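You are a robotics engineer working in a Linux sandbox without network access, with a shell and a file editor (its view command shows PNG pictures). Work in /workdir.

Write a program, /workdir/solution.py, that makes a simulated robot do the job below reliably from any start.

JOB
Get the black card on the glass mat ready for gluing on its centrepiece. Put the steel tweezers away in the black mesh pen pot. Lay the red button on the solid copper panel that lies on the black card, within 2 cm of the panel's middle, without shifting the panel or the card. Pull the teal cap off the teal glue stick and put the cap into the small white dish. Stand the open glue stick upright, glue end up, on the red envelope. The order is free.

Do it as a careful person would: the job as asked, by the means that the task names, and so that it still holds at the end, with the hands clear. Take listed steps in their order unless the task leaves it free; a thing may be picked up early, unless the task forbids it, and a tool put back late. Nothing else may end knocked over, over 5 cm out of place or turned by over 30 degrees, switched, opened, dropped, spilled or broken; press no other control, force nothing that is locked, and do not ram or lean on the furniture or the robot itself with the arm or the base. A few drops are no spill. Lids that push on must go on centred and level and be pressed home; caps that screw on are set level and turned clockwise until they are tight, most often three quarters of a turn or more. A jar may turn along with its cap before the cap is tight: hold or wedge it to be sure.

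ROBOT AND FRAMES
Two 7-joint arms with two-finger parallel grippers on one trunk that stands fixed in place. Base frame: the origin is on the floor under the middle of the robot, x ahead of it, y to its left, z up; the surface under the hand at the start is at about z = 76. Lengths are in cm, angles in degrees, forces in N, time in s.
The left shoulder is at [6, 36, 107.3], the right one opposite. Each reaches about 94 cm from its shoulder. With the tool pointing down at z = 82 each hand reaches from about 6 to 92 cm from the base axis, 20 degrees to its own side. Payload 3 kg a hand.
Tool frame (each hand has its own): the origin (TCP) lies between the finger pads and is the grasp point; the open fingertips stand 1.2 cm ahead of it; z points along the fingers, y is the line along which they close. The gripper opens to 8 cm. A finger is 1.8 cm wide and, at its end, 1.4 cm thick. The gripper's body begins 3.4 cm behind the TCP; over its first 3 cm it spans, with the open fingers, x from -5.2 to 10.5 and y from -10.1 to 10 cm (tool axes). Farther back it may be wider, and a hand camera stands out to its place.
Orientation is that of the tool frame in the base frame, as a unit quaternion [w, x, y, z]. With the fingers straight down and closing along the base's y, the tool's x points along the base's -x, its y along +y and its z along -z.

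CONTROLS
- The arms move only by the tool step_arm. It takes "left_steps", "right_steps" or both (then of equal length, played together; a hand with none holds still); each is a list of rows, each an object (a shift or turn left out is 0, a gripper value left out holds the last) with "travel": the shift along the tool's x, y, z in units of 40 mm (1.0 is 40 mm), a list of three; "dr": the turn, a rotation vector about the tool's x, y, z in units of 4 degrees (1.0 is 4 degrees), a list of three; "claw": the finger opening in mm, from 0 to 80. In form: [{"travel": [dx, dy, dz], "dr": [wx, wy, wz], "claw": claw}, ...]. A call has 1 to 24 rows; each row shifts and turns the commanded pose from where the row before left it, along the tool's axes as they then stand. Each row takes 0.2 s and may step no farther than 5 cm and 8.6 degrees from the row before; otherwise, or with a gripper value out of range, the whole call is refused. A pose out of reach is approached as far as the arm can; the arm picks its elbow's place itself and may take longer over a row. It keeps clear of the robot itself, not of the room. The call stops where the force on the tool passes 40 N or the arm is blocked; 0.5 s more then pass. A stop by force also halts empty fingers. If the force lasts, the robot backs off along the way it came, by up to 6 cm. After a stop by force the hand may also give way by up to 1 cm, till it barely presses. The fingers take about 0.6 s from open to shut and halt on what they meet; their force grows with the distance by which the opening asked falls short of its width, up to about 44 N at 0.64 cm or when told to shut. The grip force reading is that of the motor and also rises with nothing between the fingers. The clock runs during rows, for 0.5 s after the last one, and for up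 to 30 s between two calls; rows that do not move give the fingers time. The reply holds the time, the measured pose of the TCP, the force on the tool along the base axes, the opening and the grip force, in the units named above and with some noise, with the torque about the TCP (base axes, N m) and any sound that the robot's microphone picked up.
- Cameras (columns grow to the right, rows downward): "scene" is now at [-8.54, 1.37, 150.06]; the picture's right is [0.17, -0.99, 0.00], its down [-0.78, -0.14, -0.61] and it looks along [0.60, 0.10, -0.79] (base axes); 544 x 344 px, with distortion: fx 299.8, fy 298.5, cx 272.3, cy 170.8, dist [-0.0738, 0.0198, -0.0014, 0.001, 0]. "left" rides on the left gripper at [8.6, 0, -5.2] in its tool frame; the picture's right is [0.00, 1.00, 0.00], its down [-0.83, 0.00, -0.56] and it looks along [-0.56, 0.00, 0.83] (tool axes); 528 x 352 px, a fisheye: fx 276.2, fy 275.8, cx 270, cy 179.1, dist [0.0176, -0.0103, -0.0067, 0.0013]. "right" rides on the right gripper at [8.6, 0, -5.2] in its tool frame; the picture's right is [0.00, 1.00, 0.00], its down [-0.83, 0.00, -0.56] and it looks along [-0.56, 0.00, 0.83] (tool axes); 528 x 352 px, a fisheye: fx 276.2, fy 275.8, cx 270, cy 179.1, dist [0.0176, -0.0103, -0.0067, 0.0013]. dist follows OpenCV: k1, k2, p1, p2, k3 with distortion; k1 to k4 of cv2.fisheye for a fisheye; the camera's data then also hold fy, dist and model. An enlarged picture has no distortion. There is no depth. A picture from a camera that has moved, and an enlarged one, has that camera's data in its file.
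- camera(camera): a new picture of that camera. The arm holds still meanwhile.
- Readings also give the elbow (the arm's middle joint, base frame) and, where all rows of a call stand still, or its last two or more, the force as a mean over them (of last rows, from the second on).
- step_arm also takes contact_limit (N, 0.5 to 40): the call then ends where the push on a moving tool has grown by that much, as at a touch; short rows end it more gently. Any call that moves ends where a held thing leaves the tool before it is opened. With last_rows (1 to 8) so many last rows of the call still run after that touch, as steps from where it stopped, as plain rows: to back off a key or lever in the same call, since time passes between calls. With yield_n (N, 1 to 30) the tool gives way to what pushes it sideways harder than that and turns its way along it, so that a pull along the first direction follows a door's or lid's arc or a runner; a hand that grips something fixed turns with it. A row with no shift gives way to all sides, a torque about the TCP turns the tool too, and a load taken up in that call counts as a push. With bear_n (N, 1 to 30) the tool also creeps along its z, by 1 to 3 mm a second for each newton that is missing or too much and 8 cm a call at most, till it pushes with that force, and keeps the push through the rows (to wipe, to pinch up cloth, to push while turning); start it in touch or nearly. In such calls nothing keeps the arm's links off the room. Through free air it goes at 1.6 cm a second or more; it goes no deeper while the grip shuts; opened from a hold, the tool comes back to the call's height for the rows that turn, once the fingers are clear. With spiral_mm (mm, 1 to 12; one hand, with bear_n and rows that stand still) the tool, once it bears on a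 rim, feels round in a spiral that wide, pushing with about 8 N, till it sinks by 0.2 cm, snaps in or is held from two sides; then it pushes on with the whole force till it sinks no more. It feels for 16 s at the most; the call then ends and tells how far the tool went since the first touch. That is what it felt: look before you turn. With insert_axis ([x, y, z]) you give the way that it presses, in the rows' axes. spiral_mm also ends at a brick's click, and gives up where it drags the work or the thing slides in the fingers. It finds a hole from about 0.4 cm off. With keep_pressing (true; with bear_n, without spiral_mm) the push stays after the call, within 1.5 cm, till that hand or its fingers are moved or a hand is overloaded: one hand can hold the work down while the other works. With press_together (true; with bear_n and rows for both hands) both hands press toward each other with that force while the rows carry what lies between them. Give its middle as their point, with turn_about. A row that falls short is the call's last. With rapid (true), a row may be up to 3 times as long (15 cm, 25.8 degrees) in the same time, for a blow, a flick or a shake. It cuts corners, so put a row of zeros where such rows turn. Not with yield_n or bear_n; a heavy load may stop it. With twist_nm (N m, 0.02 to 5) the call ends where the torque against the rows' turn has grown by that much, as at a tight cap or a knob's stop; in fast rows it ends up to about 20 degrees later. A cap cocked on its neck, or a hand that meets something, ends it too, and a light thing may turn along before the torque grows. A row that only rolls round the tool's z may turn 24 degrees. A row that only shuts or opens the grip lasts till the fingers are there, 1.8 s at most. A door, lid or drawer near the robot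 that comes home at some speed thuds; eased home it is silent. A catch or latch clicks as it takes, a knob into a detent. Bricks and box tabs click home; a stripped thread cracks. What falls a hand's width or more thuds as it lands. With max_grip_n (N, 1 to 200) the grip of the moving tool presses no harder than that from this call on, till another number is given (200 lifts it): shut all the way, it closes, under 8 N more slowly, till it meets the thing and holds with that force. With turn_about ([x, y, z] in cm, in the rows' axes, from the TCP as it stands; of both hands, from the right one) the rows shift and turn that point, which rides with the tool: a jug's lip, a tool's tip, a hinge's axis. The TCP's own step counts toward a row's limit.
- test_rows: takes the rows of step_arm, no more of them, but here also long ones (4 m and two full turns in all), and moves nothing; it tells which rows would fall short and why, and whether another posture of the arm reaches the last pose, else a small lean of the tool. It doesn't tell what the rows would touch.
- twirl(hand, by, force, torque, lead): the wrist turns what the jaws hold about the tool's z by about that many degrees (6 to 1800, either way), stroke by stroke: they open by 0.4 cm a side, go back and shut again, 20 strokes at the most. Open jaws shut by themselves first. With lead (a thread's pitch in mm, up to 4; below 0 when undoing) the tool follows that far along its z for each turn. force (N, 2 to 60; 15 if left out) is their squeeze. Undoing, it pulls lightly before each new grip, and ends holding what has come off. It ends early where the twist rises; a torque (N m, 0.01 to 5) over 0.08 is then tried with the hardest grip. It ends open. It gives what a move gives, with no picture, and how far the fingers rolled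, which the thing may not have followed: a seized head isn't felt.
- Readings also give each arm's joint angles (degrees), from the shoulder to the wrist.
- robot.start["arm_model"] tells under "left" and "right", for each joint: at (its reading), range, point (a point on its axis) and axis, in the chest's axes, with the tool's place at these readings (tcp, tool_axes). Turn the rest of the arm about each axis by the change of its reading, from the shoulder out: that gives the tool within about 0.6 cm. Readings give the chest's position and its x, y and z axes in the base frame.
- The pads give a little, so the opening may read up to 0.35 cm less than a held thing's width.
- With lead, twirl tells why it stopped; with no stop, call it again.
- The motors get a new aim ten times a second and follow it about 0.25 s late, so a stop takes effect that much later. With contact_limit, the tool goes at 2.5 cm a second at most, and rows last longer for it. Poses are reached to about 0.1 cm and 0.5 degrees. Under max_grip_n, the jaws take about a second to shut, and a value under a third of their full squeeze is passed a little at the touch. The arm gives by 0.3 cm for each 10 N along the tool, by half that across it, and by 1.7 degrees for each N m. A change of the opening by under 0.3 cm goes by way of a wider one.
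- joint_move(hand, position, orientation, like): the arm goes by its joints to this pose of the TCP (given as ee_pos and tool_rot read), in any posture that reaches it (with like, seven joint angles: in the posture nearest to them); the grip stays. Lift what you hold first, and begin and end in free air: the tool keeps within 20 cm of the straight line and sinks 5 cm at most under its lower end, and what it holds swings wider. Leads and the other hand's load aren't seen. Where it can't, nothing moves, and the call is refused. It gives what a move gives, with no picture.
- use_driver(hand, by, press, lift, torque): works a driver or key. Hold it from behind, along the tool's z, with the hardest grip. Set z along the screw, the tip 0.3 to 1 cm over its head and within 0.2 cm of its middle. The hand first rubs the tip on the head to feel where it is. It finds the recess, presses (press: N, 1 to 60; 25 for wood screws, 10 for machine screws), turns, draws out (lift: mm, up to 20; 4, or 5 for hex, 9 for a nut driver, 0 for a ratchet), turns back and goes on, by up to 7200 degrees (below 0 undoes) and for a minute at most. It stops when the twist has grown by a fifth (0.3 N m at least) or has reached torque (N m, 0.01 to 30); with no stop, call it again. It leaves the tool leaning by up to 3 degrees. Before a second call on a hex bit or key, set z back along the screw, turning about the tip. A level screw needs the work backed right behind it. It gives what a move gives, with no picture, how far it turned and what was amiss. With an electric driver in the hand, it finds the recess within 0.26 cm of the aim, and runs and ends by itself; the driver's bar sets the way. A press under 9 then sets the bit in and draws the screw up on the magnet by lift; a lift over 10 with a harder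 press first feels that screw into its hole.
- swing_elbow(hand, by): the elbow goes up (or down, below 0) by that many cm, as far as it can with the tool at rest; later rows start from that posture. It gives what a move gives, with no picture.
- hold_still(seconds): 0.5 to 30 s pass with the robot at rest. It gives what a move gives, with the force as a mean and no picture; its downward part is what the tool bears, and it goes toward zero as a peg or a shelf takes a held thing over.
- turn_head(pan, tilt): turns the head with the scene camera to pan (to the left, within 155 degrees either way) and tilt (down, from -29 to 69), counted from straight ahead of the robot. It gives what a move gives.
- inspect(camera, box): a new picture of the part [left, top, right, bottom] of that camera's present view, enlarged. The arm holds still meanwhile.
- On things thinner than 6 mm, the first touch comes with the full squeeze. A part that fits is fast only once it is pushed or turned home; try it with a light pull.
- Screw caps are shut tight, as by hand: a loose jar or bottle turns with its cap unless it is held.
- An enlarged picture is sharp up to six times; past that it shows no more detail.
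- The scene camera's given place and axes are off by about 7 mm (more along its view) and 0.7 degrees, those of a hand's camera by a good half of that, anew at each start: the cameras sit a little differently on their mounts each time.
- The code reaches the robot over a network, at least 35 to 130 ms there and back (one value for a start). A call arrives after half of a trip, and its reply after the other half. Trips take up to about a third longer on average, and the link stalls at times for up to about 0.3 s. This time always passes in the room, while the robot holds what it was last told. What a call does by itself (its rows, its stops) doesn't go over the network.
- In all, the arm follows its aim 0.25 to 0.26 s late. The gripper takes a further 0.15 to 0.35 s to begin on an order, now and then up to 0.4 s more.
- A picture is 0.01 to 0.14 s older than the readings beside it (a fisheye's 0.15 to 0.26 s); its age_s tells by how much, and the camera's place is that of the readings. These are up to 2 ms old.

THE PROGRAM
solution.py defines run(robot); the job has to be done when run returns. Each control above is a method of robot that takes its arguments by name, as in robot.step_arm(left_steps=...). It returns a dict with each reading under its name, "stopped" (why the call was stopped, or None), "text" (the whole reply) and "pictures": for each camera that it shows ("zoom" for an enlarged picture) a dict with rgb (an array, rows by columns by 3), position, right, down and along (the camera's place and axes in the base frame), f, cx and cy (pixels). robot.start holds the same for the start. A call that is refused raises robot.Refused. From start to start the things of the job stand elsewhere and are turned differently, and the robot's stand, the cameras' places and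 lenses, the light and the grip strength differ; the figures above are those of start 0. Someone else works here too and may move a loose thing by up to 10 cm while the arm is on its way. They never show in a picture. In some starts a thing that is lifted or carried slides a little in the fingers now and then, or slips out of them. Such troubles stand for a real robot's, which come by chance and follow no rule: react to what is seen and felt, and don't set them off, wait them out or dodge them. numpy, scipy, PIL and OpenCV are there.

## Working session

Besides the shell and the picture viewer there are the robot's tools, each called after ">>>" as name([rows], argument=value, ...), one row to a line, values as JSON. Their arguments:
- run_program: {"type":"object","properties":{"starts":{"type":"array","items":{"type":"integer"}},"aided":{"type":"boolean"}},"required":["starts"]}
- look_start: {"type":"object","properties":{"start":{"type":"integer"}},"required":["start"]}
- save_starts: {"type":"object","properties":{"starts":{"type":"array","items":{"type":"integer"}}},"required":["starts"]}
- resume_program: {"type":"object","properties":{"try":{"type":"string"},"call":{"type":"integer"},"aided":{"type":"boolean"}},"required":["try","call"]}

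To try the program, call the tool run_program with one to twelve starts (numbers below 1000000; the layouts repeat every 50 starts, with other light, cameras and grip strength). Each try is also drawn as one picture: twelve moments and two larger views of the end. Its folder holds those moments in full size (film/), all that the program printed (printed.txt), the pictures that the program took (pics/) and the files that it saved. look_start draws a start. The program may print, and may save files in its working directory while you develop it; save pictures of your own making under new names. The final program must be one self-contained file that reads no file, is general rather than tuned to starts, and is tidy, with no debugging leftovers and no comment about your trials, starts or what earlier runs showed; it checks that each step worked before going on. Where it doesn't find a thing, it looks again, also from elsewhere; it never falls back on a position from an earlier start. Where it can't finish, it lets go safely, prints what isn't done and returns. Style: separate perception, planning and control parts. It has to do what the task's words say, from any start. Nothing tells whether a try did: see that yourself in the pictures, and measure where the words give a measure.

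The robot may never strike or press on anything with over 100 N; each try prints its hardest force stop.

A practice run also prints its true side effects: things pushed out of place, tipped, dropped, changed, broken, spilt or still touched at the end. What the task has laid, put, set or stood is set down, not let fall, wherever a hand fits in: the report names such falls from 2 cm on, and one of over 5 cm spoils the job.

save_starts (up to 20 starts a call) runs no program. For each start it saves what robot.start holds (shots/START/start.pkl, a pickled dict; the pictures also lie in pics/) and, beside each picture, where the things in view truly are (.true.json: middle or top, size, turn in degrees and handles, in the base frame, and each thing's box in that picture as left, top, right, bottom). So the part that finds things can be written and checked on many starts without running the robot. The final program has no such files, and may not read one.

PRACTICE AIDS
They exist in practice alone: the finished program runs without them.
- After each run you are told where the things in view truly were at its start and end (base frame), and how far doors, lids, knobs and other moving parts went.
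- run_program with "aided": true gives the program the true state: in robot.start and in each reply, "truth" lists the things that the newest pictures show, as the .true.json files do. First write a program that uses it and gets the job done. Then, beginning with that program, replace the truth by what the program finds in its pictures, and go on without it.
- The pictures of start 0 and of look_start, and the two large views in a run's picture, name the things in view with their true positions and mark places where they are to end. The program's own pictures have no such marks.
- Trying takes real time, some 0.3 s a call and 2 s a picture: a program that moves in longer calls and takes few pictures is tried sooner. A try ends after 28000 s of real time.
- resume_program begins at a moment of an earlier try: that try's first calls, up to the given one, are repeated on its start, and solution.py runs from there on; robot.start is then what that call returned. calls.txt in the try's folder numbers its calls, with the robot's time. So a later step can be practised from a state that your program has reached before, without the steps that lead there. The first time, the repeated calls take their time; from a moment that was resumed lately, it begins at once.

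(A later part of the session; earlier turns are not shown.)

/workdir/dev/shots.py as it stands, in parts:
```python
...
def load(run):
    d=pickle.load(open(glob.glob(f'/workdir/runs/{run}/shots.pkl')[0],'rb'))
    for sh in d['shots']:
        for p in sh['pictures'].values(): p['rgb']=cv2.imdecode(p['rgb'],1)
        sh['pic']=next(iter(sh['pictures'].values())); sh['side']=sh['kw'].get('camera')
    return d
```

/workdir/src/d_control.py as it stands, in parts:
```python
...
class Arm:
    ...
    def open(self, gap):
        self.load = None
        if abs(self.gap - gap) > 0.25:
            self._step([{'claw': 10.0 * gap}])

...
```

View /workdir/runs/038_start556/film.png

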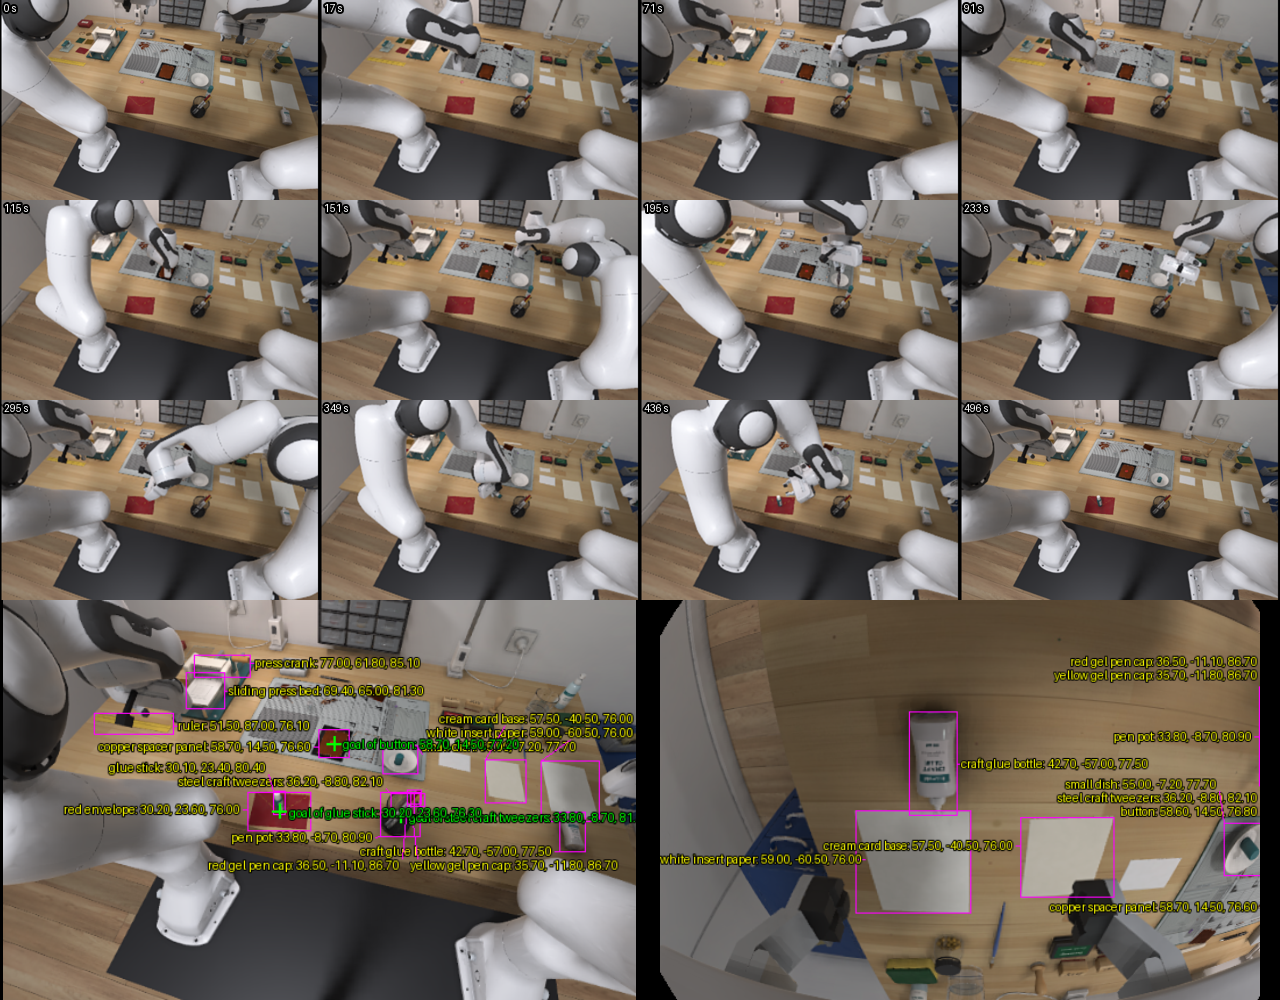

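```bash
cd /workdir && ls shots | head -40 | tr '\n' ' '; dev/py - <<'E'
from pv import *
import re
rows=[]
for p in sorted(glob.glob('shots/*/start.pkl')):
    d=pickle.load(open(p,'rb')); rows.append((p.split('/')[1],d['left_ee_pos'],d['right_ee_pos'],d['left_tool_rot'],d['right_tool_rot']))
for r in rows: print(*r)
E
for d in runs/0[23]*; do head -2 $d/calls.log | grep -c "tour>move" ; done | sort | uniq -c; grep -h "lamp" shots/*/pics/*.true.json shots/*/*.true.json 2>/dev/null | head -3 | cut -c1-300
```

```text
0 1 10 11 12 13 14 15 16 17 18 19 2 20 200 201 202 203 204 205 206 207 208 209 21 210 211 212 213 214 215 216 217 218 219 22 220 221 222 223 0 [49.85, 24.31, 116.55] [49.68, -14.3, 116.18] [0.0, 0.0, 1.0, 0.0] [0.0, 0.0, 1.0, 0.0]
1 [57.82, 13.92, 114.44] [53.8, -25.13, 114.63] [0.0, 0.0, 1.0, 0.0] [0.0, 0.0, 1.0, 0.0]
10 [54.56, 17.02, 117.28] [58.96, -23.75, 110.37] [0.0, 0.0, 1.0, 0.0] [0.0, 0.0, 1.0, 0.0]
11 [59.58, 26.68, 117.23] [44.16, -20.09, 110.15] [0.0, 0.0, 1.0, 0.0] [0.0, 0.0, 1.0, 0.0]
12 [59.97, 24.29, 108.49] [47.76, -20.28, 108.6] [0.0, 0.0, 1.0, 0.0] [0.0, 0.0, 1.0, 0.0]
13 [55.08, 25.98, 112.95] [45.16, -17.7, 110.79] [0.0, 0.0, 1.0, 0.0] [0.0, 0.0, 1.0, 0.0]
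14 [61.11, 22.45, 109.17] [52.78, -19.15, 112.71] [0.0, 0.0, 1.0, 0.0] [0.0, 0.0, 1.0, 0.0]
15 [53.3, 20.14, 111.13] [46.63, -24.01, 116.48] [0.0, 0.0, 1.0, 0.0] [0.0, 0.0, 1.0, 0.0]
16 [49.41, 17.73, 106.91] [46.78, -12.91, 113.38] [0.0, 0.0, 1.0, 0.0] [0.0, 0.0, 1.0, 0.0]
17 [51.81, 19.21, 115.22] [50.55, -26.65, 117.23] [0.0, 0.0, 1.0, 0.0] [0.0, 0.0, 1.0, 0.0]
18 [65.18, 23.59, 110.79] [45.37, -17.2, 107.94] [0.0, 0.0, 1.0, 0.0] [0.0, 0.0, 1.0, 0.0]
19 [61.71, 23.82, 111.08] [44.9, -18.39, 109.72] [0.0, 0.0, 1.0, 0.0] [0.0, 0.0, 1.0, 0.0]
2 [44.57, 26.46, 111.95] [55.85, -10.12, 109.6] [0.0, 0.0, 1.0, 0.0] [0.0, 0.0, 1.0, 0.0]
20 [53.09, 27.4, 114.59] [45.59, -16.61, 117.9] [0.0, 0.0, 1.0, 0.0] [0.0, 0.0, 1.0, 0.0]
200 [51.69, 27.02, 114.8] [50.29, -17.16, 117.24] [0.0, 0.0, 1.0, 0.0] [0.0, 0.0, 1.0, 0.0]
201 [53.99, 23.01, 110.81] [55.02, -32.41, 109.73] [0.0, 0.0, 1.0, 0.0] [0.0, 0.0, 1.0, 0.0]
202 [50.1, 38.11, 107.48] [47.37, -10.48, 117.52] [0.0, 0.0, 1.0, 0.0] [0.0, 0.0, 1.0, 0.0]
203 [56.55, 25.6, 107.01] [54.4, -22.09, 112.84] [0.0, 0.0, 1.0, 0.0] [0.0, 0.0, 1.0, 0.0]
204 [56.26, 19.83, 115.06] [50.78, -31.34, 107.5] [0.0, 0.0, 1.0, 0.0] [0.0, 0.0, 1.0, 0.0]
205 [49.71, 38.41, 109.34] [47.54, -9.65, 109.66] [0.0, 0.0, 1.0, 0.0] [0.0, 0.0, 1.0, 0.0]
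206 [63.82, 28.05, 116.48] [45.8, -15.94, 113.65] [0.0, 0.0, 1.0, 0.0] [0.0, 0.0, 1.0, 0.0]
207 [44.68, 18.91, 109.54] [42.95, -22.58, 114.08] [0.0, 0.0, 1.0, 0.0] [0.0, 0.0, 1.0, 0.0]
208 [47.78, 8.4, 116.51] [48.22, -35.21, 116.96] [0.0, 0.0, 1.0, 0.0] [0.0, 0.0, 1.0, 0.0]
209 [47.1, 21.41, 109.55] [46.17, -14.87, 107.96] [0.0, 0.0, 1.0, 0.0] [0.0, 0.0, 1.0, 0.0]
21 [53.73, 27.87, 113.73] [44.95, -18.26, 115.29] [0.0, 0.0, 1.0, 0.0] [0.0, 0.0, 1.0, 0.0]
210 [49.99, 14.84, 111.81] [53.05, -31.31, 117.1] [0.0, 0.0, 1.0, 0.0] [0.0, 0.0, 1.0, 0.0]
211 [57.84, 30.15, 116.64] [45.61, -16.58, 110.33] [0.0, 0.0, 1.0, 0.0] [0.0, 0.0, 1.0, 0.0]
212 [52.03, 20.52, 117.07] [44.71, -18.86, 116.42] [0.0, 0.0, 1.0, 0.0] [0.0, 0.0, 1.0, 0.0]
213 [53.65, 31.3, 110.92] [46.22, -14.7, 114.12] [0.0, 0.0, 1.0, 0.0] [0.0, 0.0, 1.0, 0.0]
214 [49.67, 17.74, 116.36] [57.15, -24.18, 115.43] [0.0, 0.0, 1.0, 0.0] [0.0, 0.0, 1.0, 0.0]
215 [50.52, 22.7, 115.51] [43.27, -21.97, 107.62] [0.0, 0.0, 1.0, 0.0] [0.0, 0.0, 1.0, 0.0]
216 [50.19, 21.74, 109.15] [50.03, -18.37, 115.18] [0.0, 0.0, 1.0, 0.0] [0.0, 0.0, 1.0, 0.0]
217 [50.16, 22.69, 113.07] [49.36, -23.11, 110.11] [0.0, 0.0, 1.0, 0.0] [0.0, 0.0, 1.0, 0.0]
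218 [50.01, 26.2, 117.06] [42.75, -22.96, 111.62] [0.0, 0.0, 1.0, 0.0] [0.0, 0.0, 1.0, 0.0]
219 [59.56, 28.1, 106.96] [45.85, -15.85, 111.76] [0.0, 0.0, 1.0, 0.0] [0.0, 0.0, 1.0, 0.0]
22 [52.13, 30.41, 116.78] [46.61, -13.52, 110.88] [0.0, 0.0, 1.0, 0.0] [0.0, 0.0, 1.0, 0.0]
220 [46.85, 29.93, 107.51] [47.77, -8.46, 108.16] [0.0, 0.0, 1.0, 0.0] [0.0, 0.0, 1.0, 0.0]
221 [50.49, 20.51, 111.34] [43.89, -20.65, 106.94] [0.0, 0.0, 1.0, 0.0] [0.0, 0.0, 1.0, 0.0]
222 [58.27, 31.55, 116.17] [45.91, -15.7, 108.75] [0.0, 0.0, 1.0, 0.0] [0.0, 0.0, 1.0, 0.0]
223 [55.85, 26.15, 115.8] [55.95, -14.3, 114.09] [0.0, 0.0, 1.0, 0.0] [0.0, 0.0, 1.0, 0.0]
224 [51.06, 24.69, 111.96] [47.55, -9.63, 112.81] [0.0, 0.0, 1.0, 0.0] [0.0, 0.0, 1.0, 0.0]
225 [50.43, 16.7, 110.43] [49.75, -28.06, 111.78] [0.0, 0.0, 1.0, 0.0] [0.0, 0.0, 1.0, 0.0]
226 [54.84, 21.24, 114.3] [44.23, -19.85, 112.12] [0.0, 0.0, 1.0, 0.0] [0.0, 0.0, 1.0, 0.0]
227 [55.84, 18.85, 110.15] [47.66, -30.75, 111.6] [0.0, 0.0, 1.0, 0.0] [0.0, 0.0, 1.0, 0.0]
228 [52.17, 20.76, 107.04] [59.46, -24.66, 108.84] [-0.001, 0.001, 1.0, 0.0] [0.0, 0.0, 1.0, 0.0]
229 [57.69, 31.01, 115.95] [44.39, -19.58, 116.19] [0.0, 0.0, 1.0, 0.0] [0.0, 0.0, 1.0, 0.0]
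23 [51.52, 29.61, 112.24] [46.32, -14.46, 116.31] [0.0, 0.0, 1.0, 0.0] [0.0, 0.0, 1.0, 0.0]
24 [58.47, 34.2, 109.43] [45.67, -16.43, 107.9] [0.0, 0.0, 1.0, 0.0] [0.0, 0.0, 1.0, 0.0]
25 [50.63, 20.43, 108.1] [44.49, -19.37, 111.54] [0.0, 0.0, 1.0, 0.0] [0.0, 0.0, 1.0, 0.0]
250 [64.76, 25.61, 115.76] [46.49, -13.87, 108.63] [0.0, 0.0, 1.0, 0.0] [0.0, 0.0, 1.0, 0.0]
251 [52.58, 20.01, 117.43] [58.95, -35.13, 116.92] [0.0, 0.0, 1.0, 0.0] [0.0, 0.0, 1.0, 0.0]
252 [51.54, 26.97, 112.17] [46.29, -14.56, 109.1] [0.0, 0.0, 1.0, 0.0] [0.0, 0.0, 1.0, 0.0]
253 [53.54, 22.78, 113.83] [44.29, -19.81, 116.37] [0.0, 0.0, 1.0, 0.0] [0.0, 0.0, 1.0, 0.0]
254 [63.78, 25.1, 107.81] [44.88, -18.4, 116.45] [0.0, 0.0, 1.0, 0.0] [0.0, 0.0, 1.0, 0.0]
255 [47.16, 35.63, 115.22] [40.92, -3.28, 110.96] [0.0, 0.0, 1.0, 0.0] [0.0, 0.0, 1.0, 0.0]
256 [59.31, 27.68, 108.86] [48.87, -21.22, 109.92] [0.0, 0.0, 1.0, 0.0] [0.0, 0.0, 1.0, 0.0]
257 [44.47, 19.42, 108.99] [45.44, -27.12, 113.26] [0.0, 0.0, 1.0, 0.0] [0.0, 0.0, 1.0, 0.0]
258 [56.61, 15.87, 112.5] [44.85, -30.85, 115.63] [0.0, 0.0, 1.0, 0.0] [0.0, 0.0, 1.0, 0.0]
259 [63.39, 25.54, 117.02] [44.83, -18.52, 114.81] [0.0, 0.0, 1.0, 0.0] [0.0, 0.0, 1.0, 0.0]
26 [57.37, 25.63, 115.44] [44.67, -18.94, 109.56] [0.0, 0.0, 1.0, 0.0] [0.0, 0.0, 1.0, 0.0]
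260 [57.86, 26.45, 112.84] [49.85, -24.09, 107.6] [0.0, 0.0, 1.0, 0.0] [0.0, 0.0, 1.0, 0.0]
261 [57.06, 26.11, 108.02] [44.56, -19.21, 116.9] [0.0, 0.0, 1.0, 0.0] [0.0, 0.0, 1.0, 0.0]
262 [49.1, 19.96, 115.25] [42.31, -23.74, 107.62] [0.0, 0.0, 1.0, 0.0] [0.0, 0.0, 1.0, 0.0]
263 [51.1, 25.48, 108.84] [44.68, -18.92, 110.76] [0.0, 0.0, 1.0, 0.0] [0.0, 0.0, 1.0, 0.0]
264 [58.85, 27.62, 109.52] [57.4, -18.14, 116.79] [0.0, 0.0, 1.0, 0.0] [0.0, 0.0, 1.0, 0.0]
265 [49.02, 25.2, 114.62] [44.36, -19.65, 108.52] [0.0, 0.0, 1.0, 0.0] [0.0, 0.0, 1.0, 0.0]
266 [54.56, 19.95, 117.24] [45.17, -17.67, 113.64] [0.0, 0.0, 1.0, 0.0] [0.0, 0.0, 1.0, 0.0]
267 [50.19, 16.4, 116.11] [63.49, -22.04, 117.01] [0.0, 0.0, 1.0, 0.0] [0.0, 0.0, 1.0, 0.0]
268 [54.07, 20.62, 108.75] [47.56, -24.27, 117.26] [0.0, 0.0, 1.0, 0.0] [0.0, 0.0, 1.0, 0.0]
269 [48.34, 28.32, 109.31] [46.93, -12.27, 111.44] [0.0, 0.0, 1.0, 0.0] [0.0, 0.0, 1.0, 0.0]
27 [63.52, 11.28, 109.37] [42.89, -22.69, 109.25] [0.0, 0.0, 1.0, 0.0] [0.0, 0.0, 1.0, 0.0]
270 [46.13, 26.56, 110.23] [52.18, -8.64, 115.98] [0.0, 0.0, 1.0, 0.0] [0.0, 0.0, 1.0, 0.0]
271 [53.99, 24.11, 107.49] [45.58, -16.62, 110.63] [0.0, 0.0, 1.0, 0.0] [0.0, 0.0, 1.0, 0.0]
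272 [57.07, 33.43, 114.84] [47.04, -11.95, 106.96] [0.0, 0.0, 1.0, 0.0] [0.0, 0.0, 1.0, 0.0]
273 [61.38, 25.19, 107.08] [46.8, -12.83, 110.16] [0.0, 0.0, 1.0, 0.0] [0.0, 0.0, 1.0, 0.0]
274 [48.03, 29.82, 109.46] [47.62, -9.3, 117.15] [0.0, 0.0, 1.0, 0.0] [0.0, 0.0, 1.0, 0.0]
275 [61.58, 25.2, 108.18] [47.72, -24.76, 111.12] [0.0, 0.0, 1.0, 0.0] [0.0, 0.0, 1.0, 0.0]
276 [61.23, 21.59, 112.52] [46.55, -13.69, 115.45] [0.0, 0.0, 1.0, 0.0] [0.0, 0.0, 1.0, 0.0]
277 [65.78, 13.71, 117.87] [43.15, -22.18, 108.08] [0.0, 0.0, 1.0, 0.0] [0.0, 0.0, 1.0, 0.0]
278 [52.12, 26.65, 111.51] [47.78, -21.18, 106.9] [0.0, 0.0, 1.0, 0.0] [0.0, 0.0, 1.0, 0.0]
279 [47.51, 19.51, 109.71] [44.95, -18.27, 114.06] [0.0, 0.0, 1.0, 0.0] [0.0, 0.0, 1.0, 0.0]
28 [58.49, 21.03, 107.6] [45.75, -16.17, 114.47] [0.0, 0.0, 1.0, 0.0] [0.0, 0.0, 1.0, 0.0]
29 [50.55, 19.29, 109.54] [44.0, -20.47, 110.95] [0.0, 0.0, 1.0, 0.0] [0.0, 0.0, 1.0, 0.0]
3 [49.31, 16.32, 116.45] [45.0, -18.13, 117.64] [0.0, 0.0, 1.0, 0.0] [0.0, 0.0, 1.0, 0.0]
300 [58.66, 25.56, 114.84] [49.96, -20.35, 112.92] [0.0, 0.0, 1.0, 0.0] [0.0, 0.0, 1.0, 0.0]
301 [56.69, 21.23, 111.72] [49.46, -28.21, 113.15] [0.0, 0.0, 1.0, 0.0] [0.0, 0.0, 1.0, 0.0]
302 [44.11, 29.61, 113.92] [46.26, -14.6, 109.8] [0.0, 0.0, 1.0, 0.0] [0.0, 0.0, 1.0, 0.0]
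303 [57.79, 23.59, 112.07] [55.38, -26.75, 112.63] [0.0, 0.0, 1.0, 0.0] [0.0, 0.0, 1.0, 0.0]
304 [53.27, 25.06, 116.74] [42.51, -23.34, 111.29] [0.0, 0.0, 1.0, 0.0] [0.0, 0.0, 1.0, 0.0]
305 [46.45, 30.7, 108.09] [50.49, -10.42, 107.79] [0.0, 0.0, 1.0, 0.0] [0.0, 0.0, 1.0, 0.0]
306 [49.69, 25.92, 108.17] [56.43, -14.91, 109.34] [0.0, 0.0, 1.0, 0.0] [0.0, 0.0, 1.0, 0.0]
307 [54.62, 16.39, 110.74] [55.46, -24.78, 110.55] [0.0, 0.0, 1.0, 0.0] [0.0, 0.0, 1.0, 0.0]
308 [53.36, 11.4, 112.14] [47.97, -30.2, 115.5] [0.0, 0.0, 1.0, 0.0] [0.0, 0.0, 1.0, 0.0]
309 [51.8, 28.2, 117.69] [46.85, -21.85, 115.33] [0.0, 0.0, 1.0, 0.0] [0.0, 0.0, 1.0, 0.0]
310 [56.5, 26.55, 110.0] [53.34, -28.73, 114.44] [0.0, 0.0, 1.0, 0.0] [0.0, 0.0, 1.0, 0.0]
311 [63.32, 28.52, 114.63] [46.11, -15.09, 107.51] [0.0, 0.0, 1.0, 0.0] [0.0, 0.0, 1.0, 0.0]
312 [52.38, 14.7, 115.08] [44.3, -19.76, 117.24] [0.0, 0.0, 1.0, 0.0] [0.0, 0.0, 1.0, 0.0]
313 [54.88, 28.58, 110.48] [46.45, -13.98, 117.08] [0.0, 0.0, 1.0, 0.0] [0.0, 0.0, 1.0, 0.0]
314 [52.32, 30.25, 109.38] [60.22, -26.27, 114.22] [0.0, 0.0, 1.0, 0.0] [0.0, 0.0, 1.0, 0.0]
315 [49.77, 23.04, 114.9] [42.65, -23.17, 114.29] [0.0, 0.0, 1.0, 0.0] [0.0, 0.0, 1.0, 0.0]
316 [50.14, 25.79, 109.34] [45.18, -17.65, 109.0] [0.0, 0.0, 1.0, 0.0] [0.0, 0.0, 1.0, 0.0]
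317 [50.67, 25.35, 112.06] [58.7, -19.11, 117.01] [0.0, 0.0, 1.0, 0.0] [0.0, 0.0, 1.0, 0.0]
318 [57.13, 24.79, 111.86] [49.6, -16.87, 106.98] [0.0, 0.0, 1.0, 0.0] [0.0, 0.0, 1.0, 0.0]
319 [52.05, 24.84, 107.93] [45.69, -16.32, 111.81] [0.0, 0.0, 1.0, 0.0] [0.0, 0.0, 1.0, 0.0]
320 [48.43, 26.87, 109.69] [47.72, -8.84, 113.88] [0.0, 0.0, 1.0, 0.0] [0.0, 0.0, 1.0, 0.0]
321 [55.08, 18.52, 109.03] [44.73, -18.79, 115.31] [0.0, 0.0, 1.0, 0.0] [0.0, 0.0, 1.0, 0.0]
322 [50.09, 35.08, 113.92] [45.35, -17.26, 109.03] [0.0, 0.0, 1.0, 0.0] [0.0, 0.0, 1.0, 0.0]
323 [57.46, 32.45, 111.13] [45.33, -17.29, 116.15] [0.0, 0.0, 1.0, 0.0] [0.0, 0.0, 1.0, 0.0]
324 [58.8, 34.2, 112.99] [45.8, -16.04, 110.46] [0.0, 0.0, 1.0, 0.0] [0.0, 0.0, 1.0, 0.0]
325 [66.21, 18.68, 111.42] [43.67, -21.14, 116.18] [0.0, 0.0, 1.0, 0.0] [0.0, 0.0, 1.0, 0.0]
326 [57.65, 20.43, 107.03] [50.53, -19.17, 112.81] [0.0, 0.0, 1.0, 0.0] [0.0, 0.0, 1.0, 0.0]
327 [33.19, 5.19, 111.87] [40.1, -27.29, 117.36] [0.0, 0.0, 1.0, 0.0] [0.0, 0.0, 1.0, 0.0]
328 [62.79, 24.47, 107.12] [45.81, -15.93, 114.52] [0.0, 0.0, 1.0, 0.0] [0.0, 0.0, 1.0, 0.0]
329 [53.5, 29.08, 110.67] [46.53, -13.73, 113.32] [0.0, 0.0, 1.0, 0.0] [0.0, 0.0, 1.0, 0.0]
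350 [51.28, 25.36, 110.36] [49.53, -15.56, 112.83] [0.0, 0.0, 1.0, 0.0] [0.0, 0.0, 1.0, 0.0]
351 [64.72, 19.08, 112.53] [54.31, -30.65, 114.45] [0.0, 0.0, 1.0, 0.0] [0.0, 0.0, 1.0, 0.0]
352 [40.27, 27.05, 113.14] [45.92, -15.61, 110.81] [0.0, 0.0, 1.0, 0.0] [0.0, 0.0, 1.0, 0.0]
353 [51.91, 20.42, 110.01] [51.89, -19.83, 109.99] [0.0, 0.0, 1.0, 0.0] [0.0, 0.0, 1.0, 0.0]
354 [56.45, 16.25, 113.83] [44.15, -20.12, 111.55] [0.0, 0.0, 1.0, 0.0] [0.0, 0.0, 1.0, 0.0]
355 [47.21, 38.91, 112.93] [47.78, -8.43, 114.26] [0.0, 0.0, 1.0, 0.0] [0.0, 0.0, 1.0, 0.0]
356 [48.19, 25.79, 108.41] [45.59, -16.54, 112.87] [0.0, 0.0, 1.0, 0.0] [0.0, 0.0, 1.0, 0.0]
357 [55.96, 13.46, 111.32] [53.31, -23.68, 113.23] [0.0, 0.0, 1.0, 0.0] [0.0, 0.0, 1.0, 0.0]
358 [51.47, 12.78, 110.66] [43.28, -31.19, 113.1] [0.0, 0.0, 1.0, 0.0] [0.0, 0.0, 1.0, 0.0]
359 [58.76, 23.42, 111.27] [45.37, -17.16, 109.47] [0.0, 0.0, 1.0, 0.0] [0.0, 0.0, 1.0, 0.0]
360 [50.33, 21.34, 116.86] [58.4, -34.85, 107.84] [0.0, 0.0, 1.0, 0.0] [0.0, 0.0, 1.0, 0.0]
361 [60.9, 33.69, 108.6] [46.43, -14.0, 109.93] [0.0, 0.0, 1.0, 0.0] [0.0, 0.0, 1.0, 0.0]
362 [56.85, 15.46, 110.78] [47.86, -25.54, 112.12] [0.0, 0.0, 1.0, 0.0] [0.0, 0.0, 1.0, 0.0]
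363 [57.78, 24.33, 116.59] [45.51, -16.86, 112.94] [0.0, 0.0, 1.0, 0.0] [0.0, 0.0, 1.0, 0.0]
364 [51.1, 19.71, 109.86] [49.27, -23.77, 115.62] [0.0, 0.0, 1.0, 0.0] [0.0, 0.0, 1.0, 0.0]
365 [49.46, 20.9, 115.23] [43.97, -20.5, 112.83] [0.0, 0.0, 1.0, 0.0] [0.0, 0.0, 1.0, 0.0]
366 [56.22, 30.0, 110.4] [44.71, -18.8, 111.49] [0.0, 0.0, 1.0, 0.0] [0.0, 0.0, 1.0, 0.0]
367 [56.6, 25.2, 115.93] [48.24, -24.76, 115.0] [0.0, 0.0, 1.0, 0.0] [0.0, 0.0, 1.0, 0.0]
368 [54.22, 18.1, 108.31] [43.29, -21.9, 111.43] [0.0, 0.0, 1.0, 0.0] [0.0, 0.0, 1.0, 0.0]
369 [54.17, 22.0, 106.92] [46.98, -12.01, 111.27] [0.0, 0.0, 1.0, 0.0] [0.0, 0.0, 1.0, 0.0]
370 [58.13, 30.2, 110.67] [46.04, -15.36, 108.4] [0.0, 0.0, 1.0, 0.0] [0.0, 0.0, 1.0, 0.0]
371 [58.68, 18.45, 117.78] [46.07, -23.08, 113.25] [0.0, 0.0, 1.0, 0.0] [0.0, 0.0, 1.0, 0.0]
372 [60.25, 30.96, 112.58] [47.52, -9.77, 113.7] [0.0, 0.0, 1.0, 0.0] [0.0, 0.0, 1.0, 0.0]
373 [47.42, 19.77, 113.61] [46.14, -15.0, 112.15] [0.0, 0.0, 1.0, 0.0] [0.0, 0.0, 1.0, 0.0]
374 [44.62, 25.84, 116.16] [47.14, -11.52, 108.18] [0.0, 0.0, 1.0, 0.0] [0.0, 0.0, 1.0, 0.0]
375 [57.55, 18.31, 115.43] [43.8, -20.89, 110.35] [0.0, 0.0, 1.0, 0.0] [0.0, 0.0, 1.0, 0.0]
376 [53.02, 24.55, 109.3] [62.76, -28.86, 116.75] [0.0, 0.0, 1.0, 0.0] [0.0, 0.0, 1.0, 0.0]
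377 [62.11, 17.95, 111.15] [39.87, -27.63, 107.65] [0.0, 0.0, 1.0, 0.0] [0.0, 0.0, 1.0, 0.0]
378 [58.72, 26.84, 113.94] [45.95, -15.55, 115.68] [0.0, 0.0, 1.0, 0.0] [0.0, 0.0, 1.0, 0.0]
379 [60.27, 20.42, 116.65] [45.86, -15.87, 112.97] [0.0, 0.0, 1.0, 0.0] [0.0, 0.0, 1.0, 0.0]
4 [63.0, 23.52, 114.93] [50.83, -21.01, 112.58] [0.0, 0.0, 1.0, 0.0] [0.0, 0.0, 1.0, 0.0]
5 [47.62, 43.41, 114.15] [40.58, -6.28, 107.88] [0.0, 0.0, 1.0, 0.0] [0.0, 0.0, 1.0, 0.0]
6 [52.78, 26.23, 111.18] [46.91, -12.33, 107.68] [0.0, 0.0, 1.0, 0.0] [0.0, 0.0, 1.0, 0.0]
7 [55.54, 19.67, 110.51] [50.94, -28.5, 115.36] [0.0, 0.0, 1.0, 0.0] [0.0, 0.0, 1.0, 0.0]
8 [62.19, 11.25, 109.0] [43.16, -22.16, 116.78] [0.0, 0.0, 1.0, 0.0] [0.0, 0.0, 1.0, 0.0]
9 [54.75, 28.9, 111.09] [43.4, -21.69, 112.58] [0.0, 0.0, 1.0, 0.0] [0.0, 0.0, 1.0, 0.0]
      7 0
     22 1
     35 2
{"time_s": 0.0, "things": [{"name": "steel craft tweezers", "centre": [81.6, -17.2, 76.8], "size": [12.0, 1.3, 0.5], "yaw": -122.0, "tilt": 0, "foot_top_z": [76.5, 77.1], "box": [104, 178, 152, 201]}, {"name": "pen pot", "centre": [48.3, 1.8, 80.9], "size": [8.0, 8.0, 9.8], "yaw": 177.0, "tilt": 0, 
{"time_s": 0.0, "things": [{"name": "steel craft tweezers", "centre": [81.6, -17.2, 76.8], "size": [12.0, 1.3, 0.5], "yaw": -122.0, "tilt": 0, "foot_top_z": [76.5, 77.1], "box": [287, 196, 331, 216]}, {"name": "pen pot", "centre": [48.3, 1.8, 80.9], "size": [8.0, 8.0, 9.8], "yaw": 177.0, "tilt": 0, 
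{"time_s": 0.0, "things": [{"name": "steel craft tweezers", "centre": [81.6, -17.2, 76.8], "size": [12.0, 1.3, 0.5], "yaw": -122.0, "tilt": 0, "foot_top_z": [76.5, 77.1]}, {"name": "pen pot", "centre": [48.3, 1.8, 80.9], "size": [8.0, 8.0, 9.8], "yaw": 177.0, "tilt": 0, "foot_top_z": [76.0, 85.8], "head: cannot open 'runs/020_start0/calls.log' for reading: No such file or directory
head: cannot open 'runs/021_start64/calls.log' for reading: No such file or directory
head: cannot open 'runs/022_start16/calls.log' for reading: No such file or directory
```

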